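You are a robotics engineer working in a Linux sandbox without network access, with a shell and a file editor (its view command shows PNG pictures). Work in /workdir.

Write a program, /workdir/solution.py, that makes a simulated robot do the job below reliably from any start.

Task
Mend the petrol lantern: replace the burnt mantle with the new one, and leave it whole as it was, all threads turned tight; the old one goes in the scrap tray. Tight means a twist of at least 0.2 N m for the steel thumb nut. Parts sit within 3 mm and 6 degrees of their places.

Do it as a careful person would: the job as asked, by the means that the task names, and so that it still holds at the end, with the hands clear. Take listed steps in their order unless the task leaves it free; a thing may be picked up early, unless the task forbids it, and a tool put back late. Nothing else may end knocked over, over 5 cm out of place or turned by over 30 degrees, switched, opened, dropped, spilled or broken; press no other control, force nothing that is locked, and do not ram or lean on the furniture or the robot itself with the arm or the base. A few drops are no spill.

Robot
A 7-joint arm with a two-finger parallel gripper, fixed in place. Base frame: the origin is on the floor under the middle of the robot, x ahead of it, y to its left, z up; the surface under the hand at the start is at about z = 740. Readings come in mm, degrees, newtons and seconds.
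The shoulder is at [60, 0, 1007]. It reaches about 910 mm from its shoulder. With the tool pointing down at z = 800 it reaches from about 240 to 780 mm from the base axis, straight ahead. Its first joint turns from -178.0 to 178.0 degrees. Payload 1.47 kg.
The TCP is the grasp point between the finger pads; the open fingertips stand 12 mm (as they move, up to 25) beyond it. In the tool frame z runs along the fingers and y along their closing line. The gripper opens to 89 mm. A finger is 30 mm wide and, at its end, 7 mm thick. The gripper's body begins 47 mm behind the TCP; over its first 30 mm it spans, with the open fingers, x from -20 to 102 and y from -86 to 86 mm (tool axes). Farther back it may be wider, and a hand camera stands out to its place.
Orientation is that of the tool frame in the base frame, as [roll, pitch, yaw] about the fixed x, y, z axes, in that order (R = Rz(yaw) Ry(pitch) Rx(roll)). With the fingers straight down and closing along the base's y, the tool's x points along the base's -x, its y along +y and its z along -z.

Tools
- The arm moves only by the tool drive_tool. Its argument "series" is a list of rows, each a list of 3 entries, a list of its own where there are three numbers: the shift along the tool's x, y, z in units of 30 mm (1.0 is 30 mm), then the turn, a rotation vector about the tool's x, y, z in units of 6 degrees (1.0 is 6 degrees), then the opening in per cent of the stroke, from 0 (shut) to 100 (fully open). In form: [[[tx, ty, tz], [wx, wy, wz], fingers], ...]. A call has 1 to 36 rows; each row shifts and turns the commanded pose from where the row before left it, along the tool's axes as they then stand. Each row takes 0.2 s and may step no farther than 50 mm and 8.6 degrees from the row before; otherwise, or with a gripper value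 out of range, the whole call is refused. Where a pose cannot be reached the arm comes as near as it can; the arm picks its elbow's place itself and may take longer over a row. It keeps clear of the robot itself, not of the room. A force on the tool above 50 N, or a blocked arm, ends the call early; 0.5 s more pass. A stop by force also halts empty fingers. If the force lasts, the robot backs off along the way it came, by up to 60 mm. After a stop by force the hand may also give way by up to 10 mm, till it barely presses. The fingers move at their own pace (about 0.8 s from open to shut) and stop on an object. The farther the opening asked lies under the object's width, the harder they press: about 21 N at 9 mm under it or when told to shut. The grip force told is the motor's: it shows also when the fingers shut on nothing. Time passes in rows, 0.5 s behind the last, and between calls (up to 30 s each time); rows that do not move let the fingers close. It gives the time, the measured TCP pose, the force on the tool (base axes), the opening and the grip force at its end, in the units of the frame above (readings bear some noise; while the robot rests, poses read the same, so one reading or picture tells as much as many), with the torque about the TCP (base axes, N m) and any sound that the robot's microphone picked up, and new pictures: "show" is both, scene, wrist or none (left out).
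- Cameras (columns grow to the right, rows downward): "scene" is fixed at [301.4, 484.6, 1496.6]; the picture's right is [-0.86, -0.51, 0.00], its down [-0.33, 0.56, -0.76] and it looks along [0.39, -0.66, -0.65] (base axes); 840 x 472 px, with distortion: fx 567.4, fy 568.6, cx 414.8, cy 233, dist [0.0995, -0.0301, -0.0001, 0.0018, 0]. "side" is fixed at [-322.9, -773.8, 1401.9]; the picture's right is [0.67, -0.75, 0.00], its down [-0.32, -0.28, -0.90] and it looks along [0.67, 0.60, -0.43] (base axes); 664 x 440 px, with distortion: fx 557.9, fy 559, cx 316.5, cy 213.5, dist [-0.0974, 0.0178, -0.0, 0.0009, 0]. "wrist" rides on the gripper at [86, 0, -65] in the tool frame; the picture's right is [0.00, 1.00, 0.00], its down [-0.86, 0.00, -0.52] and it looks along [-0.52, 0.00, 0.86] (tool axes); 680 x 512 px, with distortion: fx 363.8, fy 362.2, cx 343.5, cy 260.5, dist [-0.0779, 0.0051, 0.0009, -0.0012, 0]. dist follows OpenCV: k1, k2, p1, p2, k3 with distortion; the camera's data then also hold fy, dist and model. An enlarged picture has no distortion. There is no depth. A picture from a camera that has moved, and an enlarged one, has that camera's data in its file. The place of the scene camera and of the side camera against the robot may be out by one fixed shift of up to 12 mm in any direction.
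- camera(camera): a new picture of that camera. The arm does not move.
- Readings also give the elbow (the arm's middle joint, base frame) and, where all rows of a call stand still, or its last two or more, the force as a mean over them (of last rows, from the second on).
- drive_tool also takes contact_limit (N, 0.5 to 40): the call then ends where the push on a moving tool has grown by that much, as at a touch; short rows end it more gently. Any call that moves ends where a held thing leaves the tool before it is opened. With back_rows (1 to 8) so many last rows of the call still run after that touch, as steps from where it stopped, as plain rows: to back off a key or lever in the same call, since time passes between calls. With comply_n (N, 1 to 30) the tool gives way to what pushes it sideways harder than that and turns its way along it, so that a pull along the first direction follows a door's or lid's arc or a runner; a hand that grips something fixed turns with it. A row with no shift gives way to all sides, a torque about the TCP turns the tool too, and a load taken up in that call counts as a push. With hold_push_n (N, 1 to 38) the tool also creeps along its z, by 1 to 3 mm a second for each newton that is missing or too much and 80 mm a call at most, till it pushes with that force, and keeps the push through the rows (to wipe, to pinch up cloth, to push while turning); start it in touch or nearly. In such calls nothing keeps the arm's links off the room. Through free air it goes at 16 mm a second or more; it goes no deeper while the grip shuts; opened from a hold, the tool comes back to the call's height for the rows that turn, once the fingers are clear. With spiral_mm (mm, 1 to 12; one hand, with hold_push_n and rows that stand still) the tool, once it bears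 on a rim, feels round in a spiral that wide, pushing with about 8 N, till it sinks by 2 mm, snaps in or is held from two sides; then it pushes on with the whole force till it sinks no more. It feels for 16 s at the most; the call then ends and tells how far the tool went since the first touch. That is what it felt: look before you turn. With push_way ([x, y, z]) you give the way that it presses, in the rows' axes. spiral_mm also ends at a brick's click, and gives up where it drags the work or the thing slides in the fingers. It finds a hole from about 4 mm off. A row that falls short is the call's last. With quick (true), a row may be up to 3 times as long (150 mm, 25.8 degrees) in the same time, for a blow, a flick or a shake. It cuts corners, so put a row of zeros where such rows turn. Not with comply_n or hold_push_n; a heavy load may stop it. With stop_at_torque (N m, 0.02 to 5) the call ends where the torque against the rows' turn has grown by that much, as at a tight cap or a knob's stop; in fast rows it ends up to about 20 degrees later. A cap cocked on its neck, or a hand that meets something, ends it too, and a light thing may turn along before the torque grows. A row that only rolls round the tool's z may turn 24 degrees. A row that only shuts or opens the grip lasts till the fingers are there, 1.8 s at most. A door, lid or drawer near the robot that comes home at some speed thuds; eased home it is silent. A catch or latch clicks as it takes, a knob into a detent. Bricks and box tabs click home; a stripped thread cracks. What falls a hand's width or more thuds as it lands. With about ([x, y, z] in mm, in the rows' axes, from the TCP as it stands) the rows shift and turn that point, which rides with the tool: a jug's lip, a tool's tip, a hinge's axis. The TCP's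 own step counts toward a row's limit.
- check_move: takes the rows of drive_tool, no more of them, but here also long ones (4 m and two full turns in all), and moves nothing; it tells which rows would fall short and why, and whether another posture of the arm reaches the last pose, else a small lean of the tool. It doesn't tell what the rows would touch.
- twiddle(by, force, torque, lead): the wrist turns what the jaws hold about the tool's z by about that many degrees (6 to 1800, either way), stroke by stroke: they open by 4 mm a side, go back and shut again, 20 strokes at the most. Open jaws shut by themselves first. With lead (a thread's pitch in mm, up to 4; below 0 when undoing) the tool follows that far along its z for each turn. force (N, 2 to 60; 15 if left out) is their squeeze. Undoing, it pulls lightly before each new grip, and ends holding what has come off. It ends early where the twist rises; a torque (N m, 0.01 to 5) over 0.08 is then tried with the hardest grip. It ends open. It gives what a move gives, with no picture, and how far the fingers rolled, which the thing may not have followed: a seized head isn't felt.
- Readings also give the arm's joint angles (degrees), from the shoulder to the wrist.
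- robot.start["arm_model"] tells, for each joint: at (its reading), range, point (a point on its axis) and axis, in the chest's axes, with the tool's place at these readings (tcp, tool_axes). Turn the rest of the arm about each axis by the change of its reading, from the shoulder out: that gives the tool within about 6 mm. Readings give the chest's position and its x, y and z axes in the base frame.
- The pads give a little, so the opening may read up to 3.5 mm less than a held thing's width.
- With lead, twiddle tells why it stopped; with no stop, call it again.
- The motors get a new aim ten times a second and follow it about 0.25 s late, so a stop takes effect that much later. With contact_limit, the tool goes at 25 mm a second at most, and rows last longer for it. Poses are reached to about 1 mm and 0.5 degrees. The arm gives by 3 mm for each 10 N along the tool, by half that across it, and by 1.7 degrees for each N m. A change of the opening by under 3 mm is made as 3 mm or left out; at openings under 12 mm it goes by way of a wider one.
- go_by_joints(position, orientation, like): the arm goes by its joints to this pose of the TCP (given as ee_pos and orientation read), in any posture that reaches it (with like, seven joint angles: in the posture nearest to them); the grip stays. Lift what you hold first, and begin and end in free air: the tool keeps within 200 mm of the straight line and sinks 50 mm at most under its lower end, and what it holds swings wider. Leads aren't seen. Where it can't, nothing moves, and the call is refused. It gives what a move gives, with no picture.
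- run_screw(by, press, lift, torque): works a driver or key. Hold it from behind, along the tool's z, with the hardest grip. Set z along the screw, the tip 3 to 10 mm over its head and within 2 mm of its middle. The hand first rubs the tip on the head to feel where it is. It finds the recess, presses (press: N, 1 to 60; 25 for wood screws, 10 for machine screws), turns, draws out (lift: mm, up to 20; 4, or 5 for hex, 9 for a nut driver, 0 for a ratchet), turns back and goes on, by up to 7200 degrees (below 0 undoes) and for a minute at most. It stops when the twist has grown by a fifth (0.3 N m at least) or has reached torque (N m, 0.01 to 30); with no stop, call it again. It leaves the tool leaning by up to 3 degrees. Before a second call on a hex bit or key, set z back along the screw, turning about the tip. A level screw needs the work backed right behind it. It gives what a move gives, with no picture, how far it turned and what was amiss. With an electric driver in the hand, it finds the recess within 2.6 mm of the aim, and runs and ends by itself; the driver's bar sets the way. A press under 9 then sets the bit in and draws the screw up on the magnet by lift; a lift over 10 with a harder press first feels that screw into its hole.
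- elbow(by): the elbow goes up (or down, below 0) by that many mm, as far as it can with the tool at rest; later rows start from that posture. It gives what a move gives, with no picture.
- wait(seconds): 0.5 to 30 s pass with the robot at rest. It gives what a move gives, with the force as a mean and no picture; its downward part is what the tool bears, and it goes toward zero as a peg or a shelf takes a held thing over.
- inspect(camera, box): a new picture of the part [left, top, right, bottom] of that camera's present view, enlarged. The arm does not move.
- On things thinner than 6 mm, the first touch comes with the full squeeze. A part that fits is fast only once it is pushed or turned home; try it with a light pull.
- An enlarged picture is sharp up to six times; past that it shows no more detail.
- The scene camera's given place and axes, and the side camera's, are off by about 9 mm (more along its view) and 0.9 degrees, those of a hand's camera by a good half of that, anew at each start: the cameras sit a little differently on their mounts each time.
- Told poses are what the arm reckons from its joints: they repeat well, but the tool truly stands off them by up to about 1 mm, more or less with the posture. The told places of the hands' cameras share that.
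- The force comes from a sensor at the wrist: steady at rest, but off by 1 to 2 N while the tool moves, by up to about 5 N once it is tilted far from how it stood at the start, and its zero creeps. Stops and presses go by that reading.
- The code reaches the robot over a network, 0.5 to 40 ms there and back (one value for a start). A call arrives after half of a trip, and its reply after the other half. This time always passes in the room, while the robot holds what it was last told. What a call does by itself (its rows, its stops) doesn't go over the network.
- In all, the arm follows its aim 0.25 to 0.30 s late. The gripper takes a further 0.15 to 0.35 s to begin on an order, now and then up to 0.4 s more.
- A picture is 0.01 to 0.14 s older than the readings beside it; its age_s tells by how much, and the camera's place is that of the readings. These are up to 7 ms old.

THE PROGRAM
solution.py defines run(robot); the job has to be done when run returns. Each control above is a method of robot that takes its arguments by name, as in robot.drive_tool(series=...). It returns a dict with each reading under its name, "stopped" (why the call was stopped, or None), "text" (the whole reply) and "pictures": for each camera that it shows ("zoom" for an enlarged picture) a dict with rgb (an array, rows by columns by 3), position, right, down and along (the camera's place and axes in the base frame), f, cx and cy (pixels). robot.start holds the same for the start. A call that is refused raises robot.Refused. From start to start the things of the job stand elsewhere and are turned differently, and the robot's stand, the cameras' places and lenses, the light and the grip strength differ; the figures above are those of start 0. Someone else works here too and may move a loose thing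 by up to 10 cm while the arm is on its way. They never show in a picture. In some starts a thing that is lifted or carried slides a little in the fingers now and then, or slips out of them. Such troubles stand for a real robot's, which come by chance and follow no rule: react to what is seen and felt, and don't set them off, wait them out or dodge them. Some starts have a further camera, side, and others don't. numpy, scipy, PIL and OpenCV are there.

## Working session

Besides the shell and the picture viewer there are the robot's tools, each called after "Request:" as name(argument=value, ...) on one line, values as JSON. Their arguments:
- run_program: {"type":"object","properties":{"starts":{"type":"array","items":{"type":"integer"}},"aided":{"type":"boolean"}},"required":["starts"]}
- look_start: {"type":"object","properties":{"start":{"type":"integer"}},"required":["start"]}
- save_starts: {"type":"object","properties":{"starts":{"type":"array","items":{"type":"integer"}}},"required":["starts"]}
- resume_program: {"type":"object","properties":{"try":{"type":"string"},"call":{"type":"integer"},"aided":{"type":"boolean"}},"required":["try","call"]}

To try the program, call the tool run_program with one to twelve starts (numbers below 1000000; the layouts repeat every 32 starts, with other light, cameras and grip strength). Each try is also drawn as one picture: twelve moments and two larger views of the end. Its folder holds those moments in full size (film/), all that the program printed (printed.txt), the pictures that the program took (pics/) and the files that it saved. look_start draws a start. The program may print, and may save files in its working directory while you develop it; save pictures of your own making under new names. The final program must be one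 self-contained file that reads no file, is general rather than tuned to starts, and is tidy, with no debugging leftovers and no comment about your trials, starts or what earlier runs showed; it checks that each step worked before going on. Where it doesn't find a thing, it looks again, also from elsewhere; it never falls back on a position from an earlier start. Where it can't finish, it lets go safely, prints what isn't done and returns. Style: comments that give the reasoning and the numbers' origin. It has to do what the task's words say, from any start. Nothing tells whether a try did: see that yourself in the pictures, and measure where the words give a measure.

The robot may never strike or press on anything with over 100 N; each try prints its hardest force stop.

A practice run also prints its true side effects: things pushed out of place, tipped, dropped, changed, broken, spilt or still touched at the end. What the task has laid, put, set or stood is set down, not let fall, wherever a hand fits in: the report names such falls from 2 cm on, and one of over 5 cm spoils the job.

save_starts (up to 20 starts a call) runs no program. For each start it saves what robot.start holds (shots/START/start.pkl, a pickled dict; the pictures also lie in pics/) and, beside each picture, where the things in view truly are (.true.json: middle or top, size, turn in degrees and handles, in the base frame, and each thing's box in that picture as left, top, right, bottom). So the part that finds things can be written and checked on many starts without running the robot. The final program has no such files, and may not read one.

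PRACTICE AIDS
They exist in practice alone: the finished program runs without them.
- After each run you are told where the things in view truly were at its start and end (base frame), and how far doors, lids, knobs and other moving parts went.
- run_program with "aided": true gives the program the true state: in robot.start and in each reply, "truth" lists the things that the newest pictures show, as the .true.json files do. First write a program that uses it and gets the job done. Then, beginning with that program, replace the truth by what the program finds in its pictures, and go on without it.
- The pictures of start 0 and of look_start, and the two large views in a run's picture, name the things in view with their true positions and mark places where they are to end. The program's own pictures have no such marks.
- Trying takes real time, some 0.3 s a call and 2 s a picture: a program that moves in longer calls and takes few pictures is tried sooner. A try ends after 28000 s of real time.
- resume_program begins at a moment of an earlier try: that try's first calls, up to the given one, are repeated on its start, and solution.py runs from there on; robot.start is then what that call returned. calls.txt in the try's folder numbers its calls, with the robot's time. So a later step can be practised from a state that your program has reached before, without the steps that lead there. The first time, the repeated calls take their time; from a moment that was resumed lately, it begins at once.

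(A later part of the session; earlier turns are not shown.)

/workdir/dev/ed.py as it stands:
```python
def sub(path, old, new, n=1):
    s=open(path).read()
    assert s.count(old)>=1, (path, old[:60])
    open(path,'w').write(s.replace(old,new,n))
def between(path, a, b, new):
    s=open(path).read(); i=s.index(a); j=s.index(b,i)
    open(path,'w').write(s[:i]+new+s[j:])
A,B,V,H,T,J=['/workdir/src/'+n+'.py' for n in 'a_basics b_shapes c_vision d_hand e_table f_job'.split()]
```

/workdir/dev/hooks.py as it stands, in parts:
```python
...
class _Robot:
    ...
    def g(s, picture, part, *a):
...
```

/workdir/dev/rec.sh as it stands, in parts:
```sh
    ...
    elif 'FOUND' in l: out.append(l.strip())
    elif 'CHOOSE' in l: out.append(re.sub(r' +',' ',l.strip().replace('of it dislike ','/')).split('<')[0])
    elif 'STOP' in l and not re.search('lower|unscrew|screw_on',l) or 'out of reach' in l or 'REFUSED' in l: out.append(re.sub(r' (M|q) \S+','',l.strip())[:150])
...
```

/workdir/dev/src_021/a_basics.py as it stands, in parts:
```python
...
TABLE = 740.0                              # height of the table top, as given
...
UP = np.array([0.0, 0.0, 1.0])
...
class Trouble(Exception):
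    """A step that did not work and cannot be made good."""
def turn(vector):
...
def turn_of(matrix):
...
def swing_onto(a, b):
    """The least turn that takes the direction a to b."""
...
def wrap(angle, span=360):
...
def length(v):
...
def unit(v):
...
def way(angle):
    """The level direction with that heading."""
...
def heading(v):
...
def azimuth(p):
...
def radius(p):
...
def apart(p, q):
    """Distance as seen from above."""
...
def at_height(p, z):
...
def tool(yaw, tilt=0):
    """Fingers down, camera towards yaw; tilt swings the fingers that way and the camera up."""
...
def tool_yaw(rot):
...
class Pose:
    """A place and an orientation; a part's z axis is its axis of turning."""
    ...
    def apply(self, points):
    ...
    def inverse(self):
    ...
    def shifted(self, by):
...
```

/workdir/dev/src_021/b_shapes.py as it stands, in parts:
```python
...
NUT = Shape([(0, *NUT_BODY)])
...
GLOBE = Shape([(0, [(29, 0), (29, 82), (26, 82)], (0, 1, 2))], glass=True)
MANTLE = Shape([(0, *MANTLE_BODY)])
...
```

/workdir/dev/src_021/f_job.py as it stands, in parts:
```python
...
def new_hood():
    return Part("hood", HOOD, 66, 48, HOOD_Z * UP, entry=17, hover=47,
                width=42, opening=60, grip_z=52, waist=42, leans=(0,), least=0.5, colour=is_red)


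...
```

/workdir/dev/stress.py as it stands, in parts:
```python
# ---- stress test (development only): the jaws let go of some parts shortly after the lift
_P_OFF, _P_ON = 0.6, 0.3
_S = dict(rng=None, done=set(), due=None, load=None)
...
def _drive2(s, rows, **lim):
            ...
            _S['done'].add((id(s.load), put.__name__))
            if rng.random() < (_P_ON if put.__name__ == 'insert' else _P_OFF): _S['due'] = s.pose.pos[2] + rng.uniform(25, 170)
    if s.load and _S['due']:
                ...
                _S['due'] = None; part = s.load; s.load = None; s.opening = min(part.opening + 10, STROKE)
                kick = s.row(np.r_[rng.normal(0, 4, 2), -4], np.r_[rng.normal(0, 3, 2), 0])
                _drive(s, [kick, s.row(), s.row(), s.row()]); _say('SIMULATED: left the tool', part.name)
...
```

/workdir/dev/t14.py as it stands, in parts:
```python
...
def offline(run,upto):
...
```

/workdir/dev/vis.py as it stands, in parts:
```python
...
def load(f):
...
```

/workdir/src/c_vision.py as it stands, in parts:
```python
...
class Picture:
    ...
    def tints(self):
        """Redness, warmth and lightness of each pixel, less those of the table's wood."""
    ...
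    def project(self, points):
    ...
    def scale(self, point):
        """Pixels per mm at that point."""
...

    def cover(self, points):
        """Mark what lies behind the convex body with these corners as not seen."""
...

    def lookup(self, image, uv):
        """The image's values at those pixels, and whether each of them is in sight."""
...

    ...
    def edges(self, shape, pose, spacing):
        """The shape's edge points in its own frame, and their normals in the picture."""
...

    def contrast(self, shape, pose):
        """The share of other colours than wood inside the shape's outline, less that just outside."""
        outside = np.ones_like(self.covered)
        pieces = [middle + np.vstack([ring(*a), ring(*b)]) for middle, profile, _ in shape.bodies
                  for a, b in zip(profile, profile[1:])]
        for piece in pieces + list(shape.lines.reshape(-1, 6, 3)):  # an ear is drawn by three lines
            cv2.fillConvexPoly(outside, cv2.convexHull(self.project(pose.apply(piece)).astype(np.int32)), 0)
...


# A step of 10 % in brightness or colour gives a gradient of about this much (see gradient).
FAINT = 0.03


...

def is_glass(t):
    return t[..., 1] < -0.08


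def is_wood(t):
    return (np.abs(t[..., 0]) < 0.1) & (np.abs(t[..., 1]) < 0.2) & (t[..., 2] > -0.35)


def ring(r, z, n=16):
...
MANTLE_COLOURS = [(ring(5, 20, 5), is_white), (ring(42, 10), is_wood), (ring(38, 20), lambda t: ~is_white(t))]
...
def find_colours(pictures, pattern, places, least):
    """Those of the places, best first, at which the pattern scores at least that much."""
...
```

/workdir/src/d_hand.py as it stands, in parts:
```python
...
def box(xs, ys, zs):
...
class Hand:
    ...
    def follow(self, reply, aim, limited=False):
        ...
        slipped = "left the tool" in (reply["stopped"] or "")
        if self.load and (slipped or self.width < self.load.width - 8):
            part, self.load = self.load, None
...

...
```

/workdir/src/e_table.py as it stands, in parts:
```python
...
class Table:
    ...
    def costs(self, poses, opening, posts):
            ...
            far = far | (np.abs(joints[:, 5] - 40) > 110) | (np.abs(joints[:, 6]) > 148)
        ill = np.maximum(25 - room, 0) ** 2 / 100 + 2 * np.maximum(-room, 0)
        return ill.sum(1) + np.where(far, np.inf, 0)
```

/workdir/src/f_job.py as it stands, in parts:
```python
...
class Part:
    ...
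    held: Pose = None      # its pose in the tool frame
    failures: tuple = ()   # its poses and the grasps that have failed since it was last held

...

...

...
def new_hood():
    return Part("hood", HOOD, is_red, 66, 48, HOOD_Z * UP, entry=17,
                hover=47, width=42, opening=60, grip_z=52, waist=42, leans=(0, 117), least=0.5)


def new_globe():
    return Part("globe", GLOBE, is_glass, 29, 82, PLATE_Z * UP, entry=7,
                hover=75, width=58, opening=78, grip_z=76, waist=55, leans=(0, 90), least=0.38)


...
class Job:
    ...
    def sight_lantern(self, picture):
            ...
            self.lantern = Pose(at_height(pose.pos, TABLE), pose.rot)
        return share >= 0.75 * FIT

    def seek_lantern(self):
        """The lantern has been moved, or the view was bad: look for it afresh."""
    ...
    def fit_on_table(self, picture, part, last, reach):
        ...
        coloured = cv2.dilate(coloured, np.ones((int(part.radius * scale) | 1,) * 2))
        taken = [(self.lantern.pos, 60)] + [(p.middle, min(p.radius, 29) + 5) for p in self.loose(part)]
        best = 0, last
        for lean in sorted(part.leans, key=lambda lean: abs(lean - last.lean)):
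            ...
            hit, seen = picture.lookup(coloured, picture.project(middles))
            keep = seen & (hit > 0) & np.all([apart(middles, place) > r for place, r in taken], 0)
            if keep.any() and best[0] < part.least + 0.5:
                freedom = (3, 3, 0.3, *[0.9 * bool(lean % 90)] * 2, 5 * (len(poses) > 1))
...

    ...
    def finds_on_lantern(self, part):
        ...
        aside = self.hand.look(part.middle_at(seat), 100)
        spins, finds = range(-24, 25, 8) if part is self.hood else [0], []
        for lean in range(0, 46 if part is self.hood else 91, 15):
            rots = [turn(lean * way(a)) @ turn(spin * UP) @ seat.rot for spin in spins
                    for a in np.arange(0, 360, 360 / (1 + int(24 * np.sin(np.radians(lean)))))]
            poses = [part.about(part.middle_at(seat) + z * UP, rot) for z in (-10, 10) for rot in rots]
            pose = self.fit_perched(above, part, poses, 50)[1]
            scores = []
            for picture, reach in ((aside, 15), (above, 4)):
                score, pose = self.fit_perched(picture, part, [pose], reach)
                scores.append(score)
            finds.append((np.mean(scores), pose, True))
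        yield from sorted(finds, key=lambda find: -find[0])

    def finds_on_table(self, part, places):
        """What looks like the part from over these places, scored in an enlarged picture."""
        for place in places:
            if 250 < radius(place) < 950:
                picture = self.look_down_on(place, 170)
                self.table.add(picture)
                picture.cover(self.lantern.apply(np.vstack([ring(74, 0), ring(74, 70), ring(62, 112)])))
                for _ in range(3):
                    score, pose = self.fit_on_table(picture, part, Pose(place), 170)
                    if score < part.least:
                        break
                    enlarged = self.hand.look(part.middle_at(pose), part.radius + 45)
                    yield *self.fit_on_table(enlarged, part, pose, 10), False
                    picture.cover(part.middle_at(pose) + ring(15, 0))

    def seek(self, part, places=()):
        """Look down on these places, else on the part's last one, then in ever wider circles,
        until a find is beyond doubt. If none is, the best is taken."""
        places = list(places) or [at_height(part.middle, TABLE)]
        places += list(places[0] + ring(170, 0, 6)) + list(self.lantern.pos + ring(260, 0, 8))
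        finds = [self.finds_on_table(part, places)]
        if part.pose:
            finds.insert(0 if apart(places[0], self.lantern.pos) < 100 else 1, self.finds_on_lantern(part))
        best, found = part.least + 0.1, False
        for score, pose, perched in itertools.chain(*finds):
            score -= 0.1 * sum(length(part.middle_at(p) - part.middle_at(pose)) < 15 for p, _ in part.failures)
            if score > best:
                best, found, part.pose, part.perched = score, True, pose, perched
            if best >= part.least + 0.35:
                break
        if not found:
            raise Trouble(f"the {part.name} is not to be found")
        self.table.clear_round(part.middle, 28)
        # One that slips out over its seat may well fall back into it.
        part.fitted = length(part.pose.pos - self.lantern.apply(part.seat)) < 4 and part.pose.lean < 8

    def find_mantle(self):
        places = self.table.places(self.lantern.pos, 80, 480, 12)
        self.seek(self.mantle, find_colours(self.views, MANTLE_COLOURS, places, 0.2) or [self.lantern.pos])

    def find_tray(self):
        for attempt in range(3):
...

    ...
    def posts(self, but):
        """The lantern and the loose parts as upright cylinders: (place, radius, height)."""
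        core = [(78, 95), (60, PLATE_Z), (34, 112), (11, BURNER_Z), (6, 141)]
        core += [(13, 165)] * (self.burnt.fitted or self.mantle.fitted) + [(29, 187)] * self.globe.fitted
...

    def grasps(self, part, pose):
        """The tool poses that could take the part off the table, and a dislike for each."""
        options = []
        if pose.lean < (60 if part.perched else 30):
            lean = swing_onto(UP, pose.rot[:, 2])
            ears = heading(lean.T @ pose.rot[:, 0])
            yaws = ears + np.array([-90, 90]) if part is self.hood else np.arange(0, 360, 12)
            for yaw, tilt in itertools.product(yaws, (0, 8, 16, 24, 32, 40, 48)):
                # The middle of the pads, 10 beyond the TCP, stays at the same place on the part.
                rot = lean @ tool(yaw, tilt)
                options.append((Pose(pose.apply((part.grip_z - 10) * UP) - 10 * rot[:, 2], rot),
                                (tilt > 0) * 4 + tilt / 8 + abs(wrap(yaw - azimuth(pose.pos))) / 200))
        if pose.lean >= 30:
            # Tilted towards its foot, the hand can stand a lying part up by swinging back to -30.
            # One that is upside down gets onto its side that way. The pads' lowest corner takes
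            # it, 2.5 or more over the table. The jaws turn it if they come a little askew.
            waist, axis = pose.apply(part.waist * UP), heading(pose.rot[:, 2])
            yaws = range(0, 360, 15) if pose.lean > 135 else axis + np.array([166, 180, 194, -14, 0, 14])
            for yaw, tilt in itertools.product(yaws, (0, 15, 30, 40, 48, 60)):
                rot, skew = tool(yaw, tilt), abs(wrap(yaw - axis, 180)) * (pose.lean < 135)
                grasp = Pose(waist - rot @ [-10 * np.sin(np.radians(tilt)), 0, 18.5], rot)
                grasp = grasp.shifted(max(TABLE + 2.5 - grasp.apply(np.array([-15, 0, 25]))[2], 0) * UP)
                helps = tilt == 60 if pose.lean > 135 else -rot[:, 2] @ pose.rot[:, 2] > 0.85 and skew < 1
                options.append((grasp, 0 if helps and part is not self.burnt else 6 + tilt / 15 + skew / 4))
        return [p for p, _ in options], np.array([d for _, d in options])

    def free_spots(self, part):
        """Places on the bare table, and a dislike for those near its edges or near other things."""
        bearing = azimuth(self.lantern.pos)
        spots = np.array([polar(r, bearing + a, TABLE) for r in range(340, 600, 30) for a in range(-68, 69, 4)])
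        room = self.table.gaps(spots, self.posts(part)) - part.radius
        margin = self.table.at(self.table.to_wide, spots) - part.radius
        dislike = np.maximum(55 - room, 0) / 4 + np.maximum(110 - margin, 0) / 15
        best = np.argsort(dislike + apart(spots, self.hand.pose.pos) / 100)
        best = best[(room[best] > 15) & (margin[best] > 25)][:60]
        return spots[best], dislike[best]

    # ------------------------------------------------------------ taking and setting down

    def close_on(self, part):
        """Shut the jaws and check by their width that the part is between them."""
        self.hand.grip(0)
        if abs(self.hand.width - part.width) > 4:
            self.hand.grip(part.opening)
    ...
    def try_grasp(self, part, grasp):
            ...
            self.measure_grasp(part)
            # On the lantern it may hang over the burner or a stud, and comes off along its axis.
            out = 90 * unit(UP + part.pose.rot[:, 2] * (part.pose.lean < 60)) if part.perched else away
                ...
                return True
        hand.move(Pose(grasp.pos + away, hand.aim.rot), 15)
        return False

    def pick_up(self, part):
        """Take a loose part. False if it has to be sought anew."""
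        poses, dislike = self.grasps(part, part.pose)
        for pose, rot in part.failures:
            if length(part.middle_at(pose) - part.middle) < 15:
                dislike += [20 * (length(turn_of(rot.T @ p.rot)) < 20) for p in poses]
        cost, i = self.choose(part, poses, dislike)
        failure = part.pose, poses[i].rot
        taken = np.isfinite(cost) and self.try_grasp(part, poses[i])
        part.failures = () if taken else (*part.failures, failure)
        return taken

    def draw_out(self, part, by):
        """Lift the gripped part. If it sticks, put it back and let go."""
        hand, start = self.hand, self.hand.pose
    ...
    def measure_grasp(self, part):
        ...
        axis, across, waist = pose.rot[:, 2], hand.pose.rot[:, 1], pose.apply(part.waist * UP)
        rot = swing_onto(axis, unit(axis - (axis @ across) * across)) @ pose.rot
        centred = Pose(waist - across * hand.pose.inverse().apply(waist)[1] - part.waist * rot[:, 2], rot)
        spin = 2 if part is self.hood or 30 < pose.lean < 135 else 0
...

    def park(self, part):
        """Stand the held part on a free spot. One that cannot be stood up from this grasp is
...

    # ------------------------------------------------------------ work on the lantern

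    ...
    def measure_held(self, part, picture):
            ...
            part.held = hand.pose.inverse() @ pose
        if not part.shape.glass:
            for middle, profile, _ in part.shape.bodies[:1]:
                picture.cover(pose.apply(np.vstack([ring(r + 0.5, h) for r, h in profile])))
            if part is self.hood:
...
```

```bash
cd /workdir && python3 - <<'EOF'
import cv2,glob,numpy as np
ims=[]
for s in (23,26,28,3,0,31):
    fs=sorted(glob.glob(f'runs/022_start{s}/film/*'))
    if s==23: print([f.split('/')[-1] for f in fs])
    im=cv2.imread(f'runs/022_start{s}/film.png'); 
    if s==23: print(im.shape)
    ims.append(im)
EOF
grep -h "nut (" runs/022_start28/trace.txt | tail -3 | sed 's/.*| nut/nut/' | cut -c1-150; dev/rec.sh 022_start0 311 30 | cut -c1-150; grep -E "SCORE" runs/022_start0/trace.txt | awk '$1>311' | cut -c1-110 | tail -22
```

```text
['00_0s.png', '01_20s.png', '02_46s.png', '03_64s.png', '04_88s.png', '05_106s.png', '06_133s.png', '07_178s.png', '08_240s.png', '09_293s.png', '10_406s.png', '11_464s.png']
(1000, 1280, 3)
nut (497, -36, 976) y56 t0
nut (496, -36, 1054) y56 t0
nut (713, -446, 756) y17 t144
311.2 DROP  hood  hood (729, -207, 767) y-131 t159 leaflet (896, -39, 873) y-103 t0
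 317.7 SCORE 36 hood 0.49 [ 630.5 -166.9  957. ] lean 15 to 19 finds_on_lantern<seek<bring 0s
 317.7 SCORE 36 hood 0.53 [ 626.  -165.3  943.5] lean 28 to -58 finds_on_lantern<seek<bring 13s
 317.7 SCORE 37 hood 0.41 [ 635.9 -170.2  936.7] lean 32 to -62 finds_on_lantern<seek<bring 0s
 317.7 SCORE 36 hood 0.42 [ 632.4 -169.2  939.5] lean 32 to -67 finds_on_lantern<seek<bring 0s
 317.7 SCORE 36 hood 0.59 [ 621.2 -157.7  963.7] lean 43 to -69 finds_on_lantern<seek<bring 19s
 317.7 SCORE 37 hood 0.41 [ 632.2 -159.2  956.7] lean 45 to -65 finds_on_lantern<seek<bring 0s
 317.7 SCORE 36 hood 0.53 [ 628.8 -155.2  956.7] lean 43 to -64 finds_on_lantern<seek<bring 0s
 350.6 SCORE 38 hood 0.47 [ 736.4 -221.8  764. ] lean 0 to 0 finds_on_table<seek<bring 15s
 367.3 SCORE 39 hood 0.27 [ 803.2 -154.6  764. ] lean 0 to 0 finds_on_table<seek<bring 50s
 398.8 SCORE 40 hood 0.34 [ 808.7 -146.9  764. ] lean 0 to 0 finds_on_table<seek<bring 26s
 426.0 SCORE 41 hood 0.25 [599.8 -61.9 764. ] lean 0 to 0 finds_on_table<seek<bring 8s
 435.8 SCORE 42 hood 0.36 [ 547.6 -202.6  767.6] lean 117 to -148 finds_on_table<seek<bring 8s
 445.4 SCORE 43 hood 0.35 [ 654.2 -228.3  767.6] lean 117 to -46 finds_on_table<seek<bring 7s
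 454.8 SCORE 44 hood 0.40 [ 761.9 -242.8  767.5] lean 117 to -41 finds_on_table<seek<bring 19s
 475.8 SCORE 45 hood 0.26 [ 799.7 -210.7  764. ] lean 0 to 0 finds_on_table<seek<bring 45s
 507.0 SCORE 46 hood 0.31 [ 806.5 -128.9  764. ] lean 0 to 0 finds_on_table<seek<bring 39s
 539.5 SCORE 47 hood 0.22 [635.  -51.4 764. ] lean 0 to 0 finds_on_table<seek<bring 1s
 542.5 SCORE 48 hood 0.14 [536.  -90.8 764. ] lean 0 to 0 finds_on_table<seek<bring 2s
 546.9 SCORE 49 hood 0.00 [ 355.  -164.3  764. ] lean 0 to 0 finds_on_table<seek<bring 0s
 548.6 SCORE 50 hood 0.33 [ 545.  -217.2  767.7] lean 117 to -152 finds_on_table<seek<bring 3s
 553.9 SCORE 51 hood 0.22 [ 665.2 -283.2  764. ] lean 0 to 0 finds_on_table<seek<bring 3s
 558.2 SCORE 52 hood 0.28 [ 743.1 -238.6  764. ] lean 0 to 0 finds_on_table<seek<bring 9s
```

View /workdir/runs/022_start0/film.png

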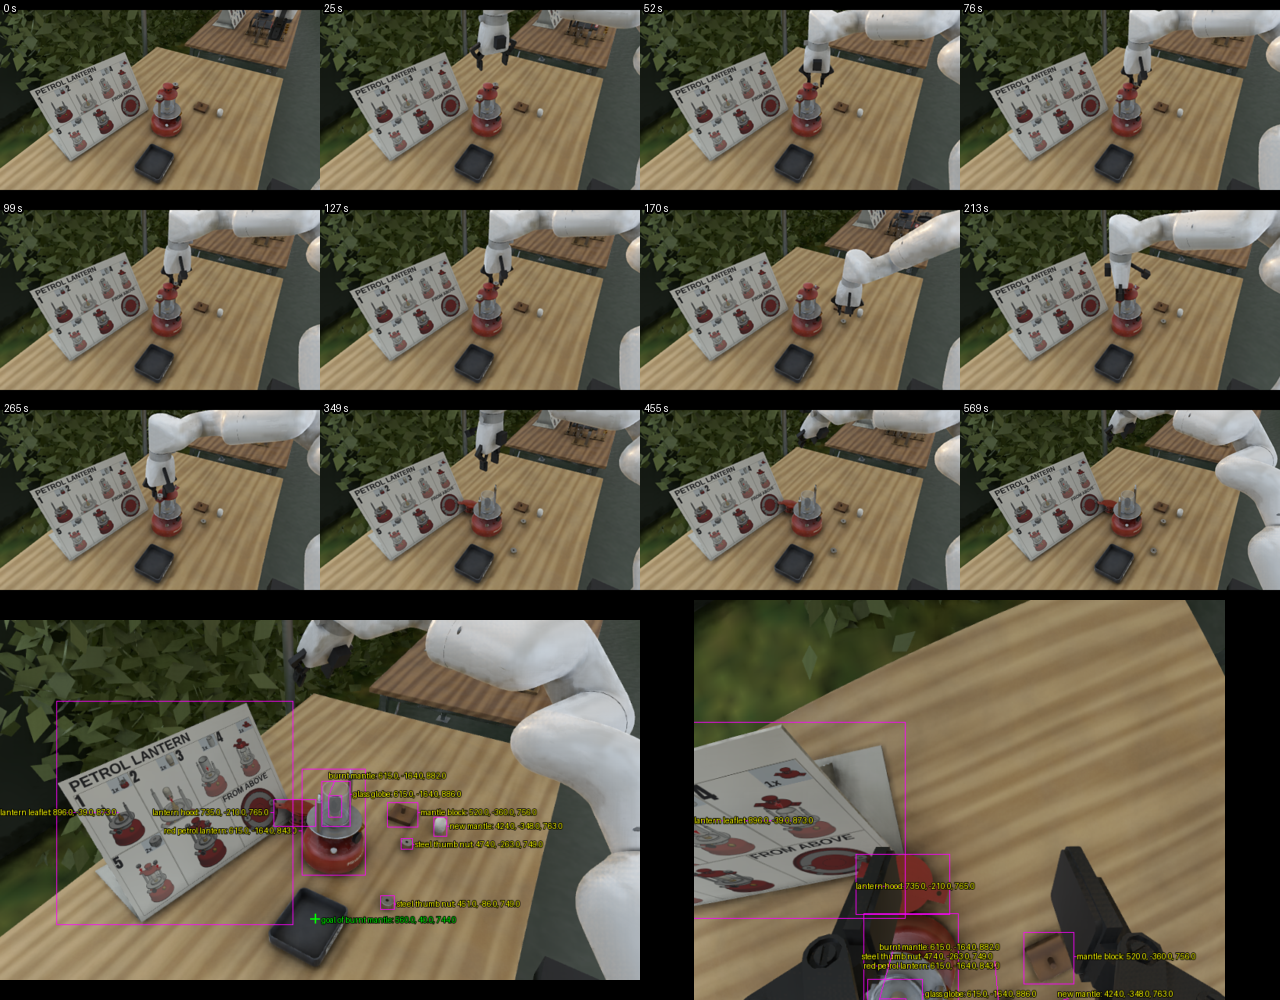

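```bash
cd /workdir && dev/rec.sh 022_start31 480 400 | grep -v "finds p" | cut -c1-190 | head -30; grep -n "hood (" runs/022_start31/trace.txt | awk '$2>480' | sed 's/ F .*| hood/ hood/' | cut -c1-140 | head -8; for s in 10 5 27; do grep "hood (" runs/022_start$s/trace.txt | tail -3 | sed 's/ [-0-9.]* [-0-9.]* [-0-9.]* \/.*| hood/ hood/' | cut -c1-80; done; grep -h CHOOSE runs/02[01]*/trace.txt | sed 's/.*CHOOSE //; s/ of it dislike / /; s/new //; s/burnt /b/' | awk '{print $2-$3, $1}' | sort -rn | head -8 | tr '\n' ';'
```

```text
489.1 FOUND nut [ 522.  -439.8  750.9] lean 50 to -115 perched False fitted False
489.1 CHOOSE nut 269.4 /13.5 [ 528.16 -433.35 770.07] rel -86 tilt 60 pick_up
506.7 sight p56 0.96 [523, -438, 750] lean 50 to -115
511.2 move<go_round 12 [4] 540.1 -419.7 796.3 / 179.9 -59.8 -129.3 F 1.0 1.5 0.0 w 39.6 STOP 7: limited; the commanded pose now lies on th
833.7 FOUND nut [ 521.8 -441.1  750.9] lean 50 to -115 perched False fitted False
833.7 CHOOSE nut 298.9 /33.5 [ 527.96 -434.6 770.06] rel -86 tilt 60 pick_up
899.9 sight p89 0.94 [523, -439, 750] lean 50 to -115
904.3 move<go_round 12 [4] 540.0 -420.3 796.9 / -179.9 -60.0 -128.8 F 1.4 1.0 -0.4 w 39.6 STOP 7: limited; the commanded pose now lies on th
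1136.7 FOUND nut [ 520.8 -438.3  751. ] lean 50 to -121 perched False fitted False
1136.7 CHOOSE nut 289.3 /53.5 [ 527.6 -432.46 770.09] rel -92 tilt 60 pick_up
1170.7 sight p114 0.89 [523, -439, 750] lean 50 to -116
1175.2 move<go_round 12 [4] 540.0 -422.9 795.8 / -179.8 -59.9 -134.9 F 1.2 0.9 -0.3 w 39.6 STOP 6: limited; the commanded pose now lies on th   | hood
1496.1 FOUND nut [ 521.4 -439.7  750.9] lean 50 to -114 perched False fitted False
1496.1 CHOOSE nut 342.6 /73.5 [ 527.46 -433.11 770.04] rel -85 tilt 60 pick_up
1532.7 sight p145 0.94 [523, -438, 750] lean 50 to -115
1537.1 move<go_round 12 [4] 540.0 -419.7 796.7 / 179.9 -59.9 -128.3 F 1.9 0.8 0.1 w 39.6 STOP 6: limited; the commanded pose now lies on th   | hood (
1872.2 FOUND nut [ 553.8 -367.8  749. ] lean 180 to -46 perched False fitted False
1872.2 CHOOSE nut 57.4 /6.0 [ 553.75 -367.76 767.5 ] rel 52 tilt 0 pick_up
1906.9 sight p177 0.45 [549, -368, 749] lean 180 to -46
618:1170.7 move<travel 8  545.1 -415.0 812.2 / -179.9 -60.0 -134.8 hood (495, -371, 931) y96 t33
621:1173.4 move<settle 3  547.8 -415.3 813.9 / -179.8 -59.9 -134.9 hood (498, -371, 931) y94 t33
622:1175.2 move<go_round 12 [4] 540.0 -422.9 795.8 / -179.8 -59.9 -134.9 hood (499, -371, 931) y92 t33
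623:1176.3 move<try_grasp 3  545.2 -414.8 813.4 / -179.8 -59.9 -134.9 hood (501, -371, 930) y90 t33
624:1178.5 move<rise 8  530.9 -408.6 1080.6 / -179.7 -59.9 -134.9 hood (465, -378, 932) y111 t32
625:1181.3 travel<look_down_on 0  492.1 -427.9 1080.2 / 180.0 -31.1 -45.0 hood (475, -374, 930) y99 t33
738:1532.7 move<travel 8  543.3 -413.1 813.2 / 179.9 -60.0 -128.3 hood (479, -372, 932) y114 t34
741:1535.3 move<settle 3  545.6 -411.9 813.5 / -180.0 -60.0 -128.3 hood (474, -374, 931) y119 t34
 300.9 move<rise 2  hood (387, -507, 1051) y169 t0
 302.3 move<rise 4  hood (511, -189, 781) y141 t19
 303.2 grip<bring 1  hood (532, -182, 764) y148 t0
 311.9 move<rise 2  hood (661, -172, 1051) y-92 t0
 313.2 move<rise 4  hood (415, -246, 766) y-68 t4 | mantle block (518, -209, 756
 314.4 grip<bring 1  hood (415, -247, 764) y-68 t0
 657.0 move<set_down 9 [4] hood (381, -183, 777) y-71 t1
 660.2 shift<lower 18 [3] hood (381, -183, 764) y-71 t1
 661.5 grip<release 1  hood (381, -183, 764) y-71 t0
40.4 nut;12.9 mantle;10.5 mantle;5.7 globe;4.6 mantle;4.6 mantle;4.4 bmantle;4.4 bmantle;
```

```bash
cd /workdir && for s in 27 29; do grep "SCORE.*finds_on_lantern" runs/022_start$s/trace.txt | head -12 | cut -c8-85,105-; grep "nut (" runs/022_start$s/trace.txt | awk -v a=$([ $s = 27 ] && echo 267 || echo 141) '$1>=a' | head -2 | sed 's/ .*| nut/ nut/' | cut -c1-60; done; grep -h "SCORE.*finds_on_lantern" runs/022_start{23,26,28,3,31,7}/trace.txt | awk '{print $5}' | sort -rn | head -5 | tr '\n' ' '; python3 dev/ov.py 022_start27 3 32:raw 33:raw 34:raw
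```

```text
SCORE 35 nut 0.82 [641.2 -49.7 940.4] lean 5 to -62 finds_on_lantern<seek<brin
SCORE 36 nut 0.92 [642.4 -50.6 946.5] lean 2 to -103 finds_on_lantern<seek<bri
SCORE 35 nut 0.88 [641.9 -49.9 945.8] lean 5 to -57 finds_on_lantern<seek<brin
SCORE 35 nut 0.83 [640.1 -49.5 941.2] lean 12 to -30 finds_on_lantern<seek<bri
SCORE 36 nut 0.90 [642.2 -50.6 946.2] lean 1 to -60 finds_on_lantern<seek<brin
SCORE 35 nut 0.87 [641.9 -49.9 945.8] lean 5 to -53 finds_on_lantern<seek<brin
SCORE 35 nut 0.69 [641.1 -49.6 957. ] lean 27 to -5 finds_on_lantern<seek<brin
SCORE 36 nut 0.67 [644.3 -54.  954.3] lean 26 to -12 finds_on_lantern<seek<bri
SCORE 35 nut 0.74 [641.  -49.1 954.5] lean 25 to -16 finds_on_lantern<seek<bri
SCORE 35 nut 0.63 [638.6 -48.8 939.7] lean 45 to -29 finds_on_lantern<seek<bri
SCORE 36 nut 0.60 [634.2 -45.2 940.9] lean 44 to -32 finds_on_lantern<seek<bri
SCORE 35 nut 0.61 [639.2 -48.5 941.8] lean 45 to -33 finds_on_lantern<seek<bri
 nut (642, -51, 947) y67 t0
 nut (642, -51, 947) y68 t0
SCORE 24 nut 0.84 [ 318.3 -556.5  956.4] lean 6 to -66 finds_on_lantern<seek<b
SCORE 25 nut 0.88 [ 317.9 -556.3  948.8] lean 5 to -48 finds_on_lantern<seek<b
SCORE 24 nut 0.81 [ 317.9 -555.8  951.8] lean 8 to -43 finds_on_lantern<seek<b
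SCORE 24 nut 0.75 [ 317.9 -552.2  936.8] lean 9 to -119 finds_on_lantern<seek<
SCORE 25 nut 0.79 [ 317.9 -554.8  946.5] lean 6 to -100 finds_on_lantern<seek<
SCORE 24 nut 0.79 [ 318.3 -555.7  951.1] lean 7 to -71 finds_on_lantern<seek<b
SCORE 24 nut 0.64 [ 321.2 -553.3  958.6] lean 31 to -116 finds_on_lantern<seek
SCORE 25 nut 0.68 [ 321.1 -559.4  957.1] lean 29 to -109 finds_on_lantern<seek
SCORE 24 nut 0.69 [ 320.6 -553.3  956.8] lean 29 to -112 finds_on_lantern<seek
SCORE 24 nut 0.66 [ 320.9 -551.8  959.7] lean 40 to -107 finds_on_lantern<seek
SCORE 25 nut 0.66 [ 320.8 -559.   958.5] lean 36 to -101 finds_on_lantern<seek
SCORE 24 nut 0.52 [ 319.2 -556.7  958.8] lean 34 to -99 finds_on_lantern<seek<
 nut (318, -556, 947) y21 t0
 nut (319, -557, 1036) y26 t5 | burnt mantle (335, -506, 882
0.72 0.70 0.69 0.69 0.69 
```

View /workdir/view/a.png

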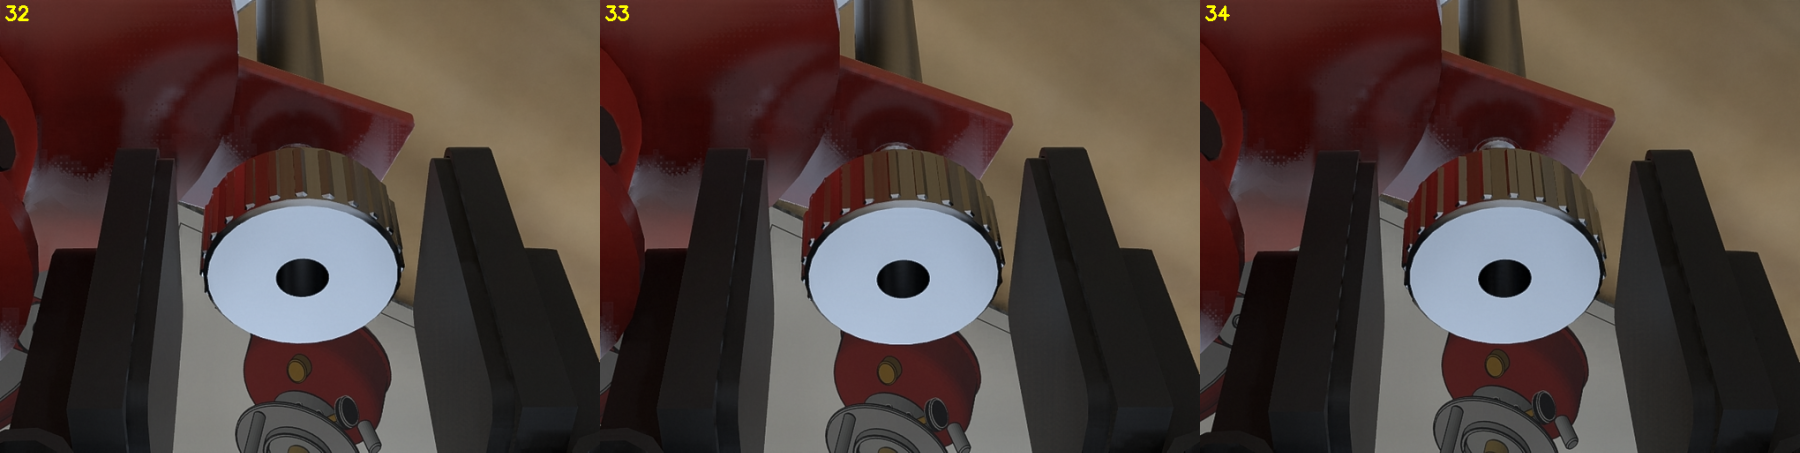

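```bash
cd /workdir && python3 - <<'EOF'
exec(open('/workdir/dev/ed.py').read())
# --- vision: masks of known shapes
between(V,'    def cover(self, points):','    def lookup(self','''    def fill(self, mask, points):
        """Mark what lies behind the convex body with these corners."""
        cv2.fillConvexPoly(mask, cv2.convexHull(self.project(points).astype(np.int32)), 1)

    def cover(self, points):
        self.fill(self.covered, points)

    def beyond(self, shape, pose):
        """How far each pixel lies outside the shape's outline, in mm."""
        inside = np.zeros_like(self.covered)
        for middle, profile, _ in shape.bodies:
            for a, b in zip(profile, profile[1:]):
                self.fill(inside, pose.apply(middle + np.vstack([ring(*a), ring(*b)])))
        for corners in shape.lines.reshape(-1, 6, 3):  # an ear is drawn by three lines
            self.fill(inside, pose.apply(corners))
        return cv2.distanceTransform(1 - inside, cv2.DIST_L2, 3) / self.scale(pose.pos)

''')
between(V,'    def contrast(self','\n\n# A step of 10','''    def contrast(self, shape, pose):
        """The share of other colours than wood inside the shape's outline, less that just outside."""
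        beyond, other, seen = self.beyond(shape, pose), is_other(self.tints()), self.covered == 0
        inner, outer = other[seen & (beyond == 0)], other[seen & (beyond > 1) & (beyond < 7)]
        return max(inner.mean() - outer.mean(), 0) if len(inner) and len(outer) else 0
''')
between(V,'def is_glass(t):','def is_wood(t):','''def is_other(t):
    return np.hypot(2 * t[..., 0], t[..., 1]) > 0.1  # even the faint glass has 0.15


''')
sub(J,'GLOBE, is_glass,','GLOBE, is_other,')
sub(J,'leans=(0, 117)','leans=(0,)')

# --- table: poses at which more than the fingers would collide are out
sub(T,'''        ill = np.maximum(25 - room, 0) ** 2 / 100 + 2 * np.maximum(-room, 0)
        return ill.sum(1) + np.where(far, np.inf, 0)''','''        # The fingers go in slowly and stop at a touch; the rest of the arm must not meet anything.
        ill = np.maximum(25 - room, 0) ** 2 / 100 + 2 * np.maximum(-room, 0)
        return np.where(far | (room[:, 6:].min(1) < -3), np.inf, ill.sum(1))''')
sub(H,'self.width < self.load.width - 8','self.width < min(self.load.width, self.load.height) - 8')

# --- searching
sub(J,'''        taken = [(self.lantern.pos, 60)] + [(p.middle, min(p.radius, 29) + 5) for p in self.loose(part)]
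''','''        for other in self.loose(part):
            picture.covered |= picture.beyond(other.shape, other.pose) < 3
''')
sub(J,'''            keep = seen & (hit > 0) & np.all([apart(middles, place) > r for place, r in taken], 0)
''','''            keep = seen & (hit > 0) & (apart(middles, self.lantern.pos) > 70)
''')
between(J,'        spins, finds = range(-24','    def finds_on_table','''        spins, finds = range(-24, 25, 8) if part is self.hood else [0], []
        for lean in range(0, 91 if part.shape in (GLOBE, MANTLE) else 46, 15):
            rots = [turn(lean * way(a)) @ turn(spin * UP) @ seat.rot for spin in spins
                    for a in np.arange(0, 360, 360 / (1 + int(24 * np.sin(np.radians(lean)))))]
            poses = [part.about(part.middle_at(seat) + z * UP, rot) for z in (-10, 10) for rot in rots]
            scores = []
            for picture, reach in ((above, min(part.height, 45)), (aside, 15), (above, 4), (aside, 4)):
                score, pose = self.fit_perched(picture, part, poses, reach)
                scores, poses = scores + [score], [pose]
            finds.append((np.mean(scores[-2:]), pose, True))
        yield from sorted(finds, key=lambda find: -find[0])

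''')
between(J,'    def finds_on_table','    def find_tray(self','''    def finds_on_table(self, part, places):
        """What looks like the part from over these places, scored in an enlarged picture."""
        for place in places:
            if 250 < radius(place) < 950:
                picture = self.look_down_on(place, 170)
                self.table.add(picture)
                picture.cover(self.lantern.apply(np.vstack([ring(74, 0), ring(74, 70), ring(62, 112)])))
                for _ in range(3):
                    score, pose = self.fit_on_table(picture, part, Pose(place), 170)
                    if score < part.least + 0.1:
                        break
                    enlarged = self.hand.look(part.middle_at(pose), part.radius + 45)
                    score, pose = self.fit_on_table(enlarged, part, pose, 10)
                    # A part that has fallen or been moved lies where the table used to be bare.
                    yield score - 0.15 * bool(part.pose and self.table.at(self.table.to_any, pose.pos) == 0), pose, False
                    picture.cover(part.middle_at(pose) + ring(15, 0))

    def places_to_search(self, part, last):
        """Its last place, those that are no longer bare, and rings round it and round the lantern."""
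        yield last
        views = [picture for picture, _ in self.overview(self.lantern.pos)]
        places = self.table.places(self.lantern.pos, 100, 680, 0)
        known = [(other.middle, other.radius + 20, 99) for other in self.loose(part)]
        yield from find_colours(views, [(ring(6, 8, 6), is_other)], places[self.table.gaps(places, known) > 5], 0.6)
        yield from last + ring(170, 0, 6)
        yield from self.lantern.pos + ring(260, 0, 8)

    def seek(self, part, guesses=()):
        """Look for the part until a find is beyond doubt. If none is, the best is taken."""
        last = at_height(part.middle, TABLE) if part.pose else self.lantern.pos
        finds = [self.finds_on_table(part, itertools.chain(guesses, self.places_to_search(part, last)))]
        if part.pose:
            finds.insert(0 if apart(last, self.lantern.pos) < 100 else 1, self.finds_on_lantern(part))
        # The parts score about 0.45 over their least share, other things at most 0.2.
        best, found = part.least + 0.2, False
        for score, pose, perched in itertools.chain(*finds):
            if score > best:
                best, found, part.pose, part.perched = score, True, pose, perched
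            if best >= part.least + 0.3:
                break
        if not found:
            raise Trouble(f"the {part.name} is not to be found")
        # One that slips out over its seat may well fall back into it.
        part.fitted = bool(length(part.pose.pos - self.lantern.apply(part.seat)) < 4 and part.pose.lean < 8)

    def find_mantle(self):
        places = self.table.places(self.lantern.pos, 80, 480, 12)
        self.seek(self.mantle, find_colours(self.views, MANTLE_COLOURS, places, 0.2))
        self.table.clear_round(self.mantle.middle, 28)

''')
sub(J,'core = [(78, 95),','core = [(76, 95),')

between(J,'    def grasps(self','    def free_spots(self','''    def grasps(self, part, pose):
        """The tool poses that could take a loose part, and a dislike for each."""
        options = self.grasps_from_top(part, pose) if pose.lean < (60 if part.perched else 30) else []
        options += self.grasps_from_side(part, pose) if pose.lean >= 30 else []
        # Next to another thing the fingers may have to take it with their edges.
        options = [(grasp.shifted(x * unit(grasp.rot[:, 0] * [1, 1, 0])), dislike + abs(x))
                   for grasp, dislike in options for x in (0, -7, 7)]
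        return [grasp for grasp, _ in options], np.array([dislike for _, dislike in options])

    def grasps_from_top(self, part, pose):
        lean = swing_onto(UP, pose.rot[:, 2])
        ears, options = heading(lean.T @ pose.rot[:, 0]), []
        yaws = ears + np.array([-90, 90]) if part is self.hood else np.arange(0, 360, 12)
        for yaw, tilt in itertools.product(yaws, (-24, -12, 0, 8, 16, 24, 32, 40, 48)):
            # The middle of the pads, 10 beyond the TCP, stays at the same place on the part.
            rot = lean @ tool(yaw, tilt)
            options.append((Pose(pose.apply((part.grip_z - 10) * UP) - 10 * rot[:, 2], rot),
                            4 * bool(tilt) + abs(tilt) / 8 + abs(wrap(yaw - azimuth(pose.pos))) / 200))
        return options

    def grasps_from_side(self, part, pose):
        """Tilted towards its foot, the hand can stand a lying part up by swinging back to -30.
        One that is upside down gets onto its side that way. Other grasps only serve to take it to
        a better place; so does that of a nut by its faces, for when it has rolled against something.
        """
        axis, options = heading(pose.rot[:, 2]), []
        skews = [-14, 0, 14, 166, 180, 194] + [-90, 90] * (part.shape is NUT)
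        for skew in range(0, 360, 15) if pose.lean > 135 else skews:
            askew = abs(wrap(skew, 180)) * (pose.lean < 135)
            waist = part.middle_at(pose) if askew > 45 else pose.apply(part.waist * UP)
            for tilt in (-28, -15, 0, 15, 30, 40, 48, 60):
                # The pads' lowest corner takes it, and stays 2.5 or more over the table.
                rot = tool(axis + skew, tilt)
                grasp = Pose(waist - rot @ [-10 * np.sin(np.radians(tilt)), 0, 18.5], rot)
                corners = grasp.apply(box((-15, 15), [0], [25]))
                grasp = grasp.shifted(max(TABLE + 2.5 - corners[:, 2].min(), 0) * UP)
                helps = tilt == 60 if pose.lean > 135 else -rot[:, 2] @ pose.rot[:, 2] > 0.85 and not askew
                dislike = 8 + abs(tilt) / 15 + min(askew / 4, 6)
                options.append((grasp, 0 if helps and part is not self.burnt else dislike))
        return options

''')
sub(J,'if abs(self.hand.width - part.width) > 4:','if not min(part.width, part.height) - 4 < self.hand.width < part.width + 4:')

between(J,'            # On the lantern it may hang over','        hand.move(Pose(grasp.pos + away','''            if not part.perched:
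                hand.load = part
                hand.shift(away, 10)
                return True
            # It may hang over the burner or a stud, so it is drawn partly along its axis.
            if self.draw_out(part, 90 * unit(UP + part.pose.rot[:, 2] * (part.pose.lean < 60))):
                return True
''')
between(J,'    def pick_up(self','    def draw_out(self','''    def pick_up(self, part):
        """Take a loose part, with another grasp than those that failed. False if this one fails too."""
        poses, dislike = self.grasps(part, part.pose)
        for failed in part.failures:
            dislike += [20 * (length(p.pos - failed.pos) < 6 and length(turn_of(failed.rot.T @ p.rot)) < 20)
                        for p in poses]
        cost, i = self.choose(part, poses, dislike)
        if not np.isfinite(cost):
            raise Trouble(f"the {part.name} lies where the hand cannot get at it")
        taken = self.try_grasp(part, poses[i])
        part.failures = () if taken else (*part.failures, poses[i])
        return taken

''')
sub(J,'failures: tuple = ()   # its poses and the grasps that have failed since it was last held','failures: tuple = ()   # the grasps that have failed since it was last held')
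sub(J,'''        rot = swing_onto(axis, unit(axis - (axis @ across) * across)) @ pose.rot
''','''        between = (axis @ across) * across  # the jaws square it up, by its side or by its faces
        rot = swing_onto(axis, unit(max(axis - between, between, key=length))) @ pose.rot
''')
between(J,'    def park(self','    # ------------------------------------------------------------ work on','''    def held_at_lean(self, part, lean):
        """The held part's orientation at that lean, if tilting the hand can give it, else None.

        The camera must stay over the table, and the fingers may reach at most 6 under the part.
        """
        tilts = range(-32, 63)
        rots = [tool(0, tilt) @ part.held.rot for tilt in tilts]
        misses = np.array([abs(Pose(UP, rot).lean - lean) for rot in rots])
        i = np.argmin(misses + np.abs(tilts) / 100)
        axis = rots[i][:, 2]
        rot = swing_onto(axis, turn(lean * way(heading(axis) + 90)) @ UP) @ rots[i]
        corners = (part.resting(UP, rot) @ part.held.inverse()).apply(box((-15, 15), [0], [25]))
        return rot if misses[i] < 10 and corners[:, 2].min() > TABLE - 6 else None

    def park(self, part):
        """Set the held part on a free spot, as nearly upright as this grasp allows. If it is
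        left lying, then the way round that lets the next grasp stand it up."""
        hand = self.hand
        spots, crowded = self.free_spots(part)
        for lean in part.leans:
            rot = self.held_at_lean(part, lean)
            if rot is None or not len(spots):
                continue
            rests = [part.resting(spot, turn(a * UP) @ rot) for spot in spots for a in range(0, 360, 20)]
            poses = [rest @ part.held.inverse() for rest in rests]
            dislike = np.repeat(crowded, 18) + [
                apart(p.pos, hand.pose.pos) / 100 + abs(wrap(tool_yaw(p.rot) - tool_yaw(hand.pose.rot))) / 200
                for p in poses]
            if lean:
                grasps, dislikes = self.grasps(part, rests[0])
                again = rests[0].inverse() @ grasps[dislikes.argmin()]
                dislike += self.table.costs([rest @ again for rest in rests], part.opening, self.posts(part))
            cost, i = self.choose(part, poses, dislike)
            if np.isfinite(cost):
                hand.travel(poses[i].shifted(back_off(poses[i].rot)))
                self.set_down(part, poses[i])
                part.pose = Pose(at_height(part.pose.pos, rests[i].pos[2]), rests[i].rot)
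                return True
        raise Trouble(f"there is no room to set the {part.name} down")

''')
between(J,'        if not part.shape.glass:\n            for middle','        return share >= 0.75 * FIT\n\n    def goal_for','''        if not part.shape.glass:
            picture.covered |= picture.beyond(part.shape, pose) < 0.7
''')
S='/workdir/dev/stress.py'
sub(S,'rng.uniform(25, 170)','rng.uniform(15, 190 if put.__name__ == "insert" else s.load.hover + 45)')
sub(S,'_P_OFF, _P_ON = 0.6, 0.3','_P_OFF, _P_ON = 0.4, 0.5')
sub(S,'rng.normal(0, 4, 2), -4], np.r_[rng.normal(0, 3, 2), 0]','rng.normal(0, 2.5, 2), -2], np.r_[rng.normal(0, 2, 2), 0]')
sub(S,'''if rng.random() < (_P_ON if put.__name__ == 'insert' else _P_OFF)''','''if rng.random() < (_P_ON if put.__name__ == 'insert' else _P_OFF * (0.5 if s.load.shape is NUT else 1.6))''')
EOF
cat > dev/t16.py <<'EOF'
# offline: grasp and park planning on a logged map: t16.py RUN part x y lean heading
import sys; B_=sys.argv[1:]; sys.argv=sys.argv[:1]
exec(open('/workdir/dev/t14.py').read())
def plan(run,name,x,y,lean,to,off=()):
    j,log=offline(run,999); m=log[-1][2]; j.table=Table(m[0]); j.table.clear(np.unpackbits(m[1])[:j.table.bare.size].reshape(j.table.bare.shape)>0)
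    P=dict(nut0=j.nuts[0],nut1=j.nuts[1],hood=j.hood,globe=j.globe,burnt=j.burnt,mantle=j.mantle); part=P[name]; part.fitted=False
    for o in off: P[o].fitted=False
    part.pose=part.resting(np.array([x,y,0.]),turn(lean*way(to+90)))
    class H_: pass
    h=j.hand=H_(); h.travel=lambda g:None; j.set_down=lambda p,g:setattr(p,'pose',g@p.held) or print('  down',g.pos.round(),'rel %.0f tilt %.0f'%(wrap(tool_yaw(g.rot)-azimuth(g.pos)),np.degrees(np.arcsin(g.rot[2,0]))))
    print(run,name)
    for k in range(5):
        t=time.time(); poses,d=j.grasps(part,part.pose); c,i=j.choose(part,poses,d); g=poses[i]
        print(' lean %.0f'%part.pose.lean,'cost %.1f dislike %.1f'%(c,d[i]),g.pos.round(),'rel %.0f tilt %.0f'%(wrap(tool_yaw(g.rot)-azimuth(g.pos)),np.degrees(np.arcsin(g.rot[2,0]))),end='')
        if not np.isfinite(c) or (part.pose.lean<1 and -g.rot[2,2]>.99): print(); break
        h.pose=g; part.held=g.inverse()@part.pose; j.park(part)
plan('022_start26','nut0',76.7,-456.9,180,-90)
plan('022_start26','nut0',95,-443,90,-149)
plan('022_start3','nut0',566,158,90,159)
plan('022_start31','nut0',523,-439,50,-115)
plan('022_start31','nut0',588,49,90,-115)
plan('022_start28','nut0',713,-446,90,17)
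plan('022_start7','globe',250,-400,90,17,['hood'])
plan('022_start7','mantle',216,-543,90,100,['hood','globe'])
EOF
python3 dev/t16.py
```

```text
022_start26 nut0
 lean 180 cost 8.0 dislike 7.0 [  80. -454.  768.] rel -48 tilt 60  down [ 104. -517.  768.] rel -75 tilt 60
 lean 180 cost 0.0 dislike 0.0 [ 106. -509.  768.] rel -40 tilt 60  down [ 126. -531.  764.] rel -37 tilt -30
 lean 90 cost 0.0 dislike 0.0 [ 143. -501.  769.] rel -39 tilt 60  down [ 156. -493.  764.] rel -41 tilt -30
 lean 0 cost 0.0 dislike 0.0 [ 165. -479.  776.] rel 6 tilt -0
022_start26 nut0
 lean 90 cost 8.0 dislike 8.0 [  92. -445.  771.] rel -63 tilt 0  down [ 138. -479.  768.] rel -59 tilt 40
 lean 50 cost 0.0 dislike 0.0 [ 125. -490.  772.] rel -58 tilt -28  down [ 140. -478.  768.] rel -59 tilt 22
 lean 0 cost 0.0 dislike 0.0 [ 131. -485.  776.] rel -2 tilt 0
022_start3 nut0
 lean 90 cost 41.0 dislike 22.0 [563. 149. 771.] rel 52 tilt 15  down [430. 224. 773.] rel 129 tilt 0
 lean 90 cost 0.0 dislike 0.0 [421. 211. 769.] rel 40 tilt 60  down [417. 202. 764.] rel 50 tilt -30
 lean 0 cost 0.0 dislike 0.0 [414. 186. 776.] rel -4 tilt 0
022_start31 nut0
 lean 50 cost 173.9 dislike 22.5 [ 534. -427.  770.] rel -87 tilt 60  down [ 462. -198.  770.] rel 46 tilt 60
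 lean 50 cost 0.1 dislike 0.0 [ 484. -189.  772.] rel 58 tilt -28  down [ 481. -170.  768.] rel 62 tilt 22
 lean 0 cost 0.0 dislike 0.0 [ 490. -163.  776.] rel -3 tilt 0
022_start31 nut0
 lean 90 cost 10.2 dislike 9.9 [585.  42. 772.] rel -120 tilt -28  down [581. -38. 771.] rel -116 tilt 12
 lean 50 cost 0.0 dislike 0.0 [575. -50. 772.] rel -114 tilt -28  down [580. -69. 768.] rel -112 tilt 22
 lean 0 cost 0.0 dislike 0.0 [574. -79. 776.] rel -3 tilt 0
022_start28 nut0
 lean 90 cost 10.7 dislike 10.7 [ 710. -447.  771.] rel 52 tilt 40  down [ 514. -360.  771.] rel 78 tilt 40
 lean 90 cost 0.4 dislike 0.0 [ 528. -348.  769.] rel -103 tilt 60  down [ 527. -336.  764.] rel -104 tilt -30
 lean 0 cost 0.0 dislike 0.0 [ 540. -325.  776.] rel -2 tilt 0
022_start7 globe
 lean 90 cost 8.0 dislike 8.0 [ 263. -396.  788.] rel -100 tilt 0  down [ 217. -469.  788.] rel 111 tilt -0
 lean 90 cost 0.0 dislike 0.0 [ 208. -477.  786.] rel 113 tilt 60  down [ 212. -485.  807.] rel 133 tilt -30
 lean 0 cost 0.0 dislike 0.0 [ 204. -500.  816.] rel 2 tilt 0
022_start7 mantle
 lean 90 cost 8.1 dislike 0.0 [ 213. -528.  770.] rel -6 tilt 60  down [ 201. -516.  779.] rel -25 tilt -30
 lean 0 cost 0.0 dislike 0.0 [ 204. -500.  784.] rel 2 tilt -0
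```

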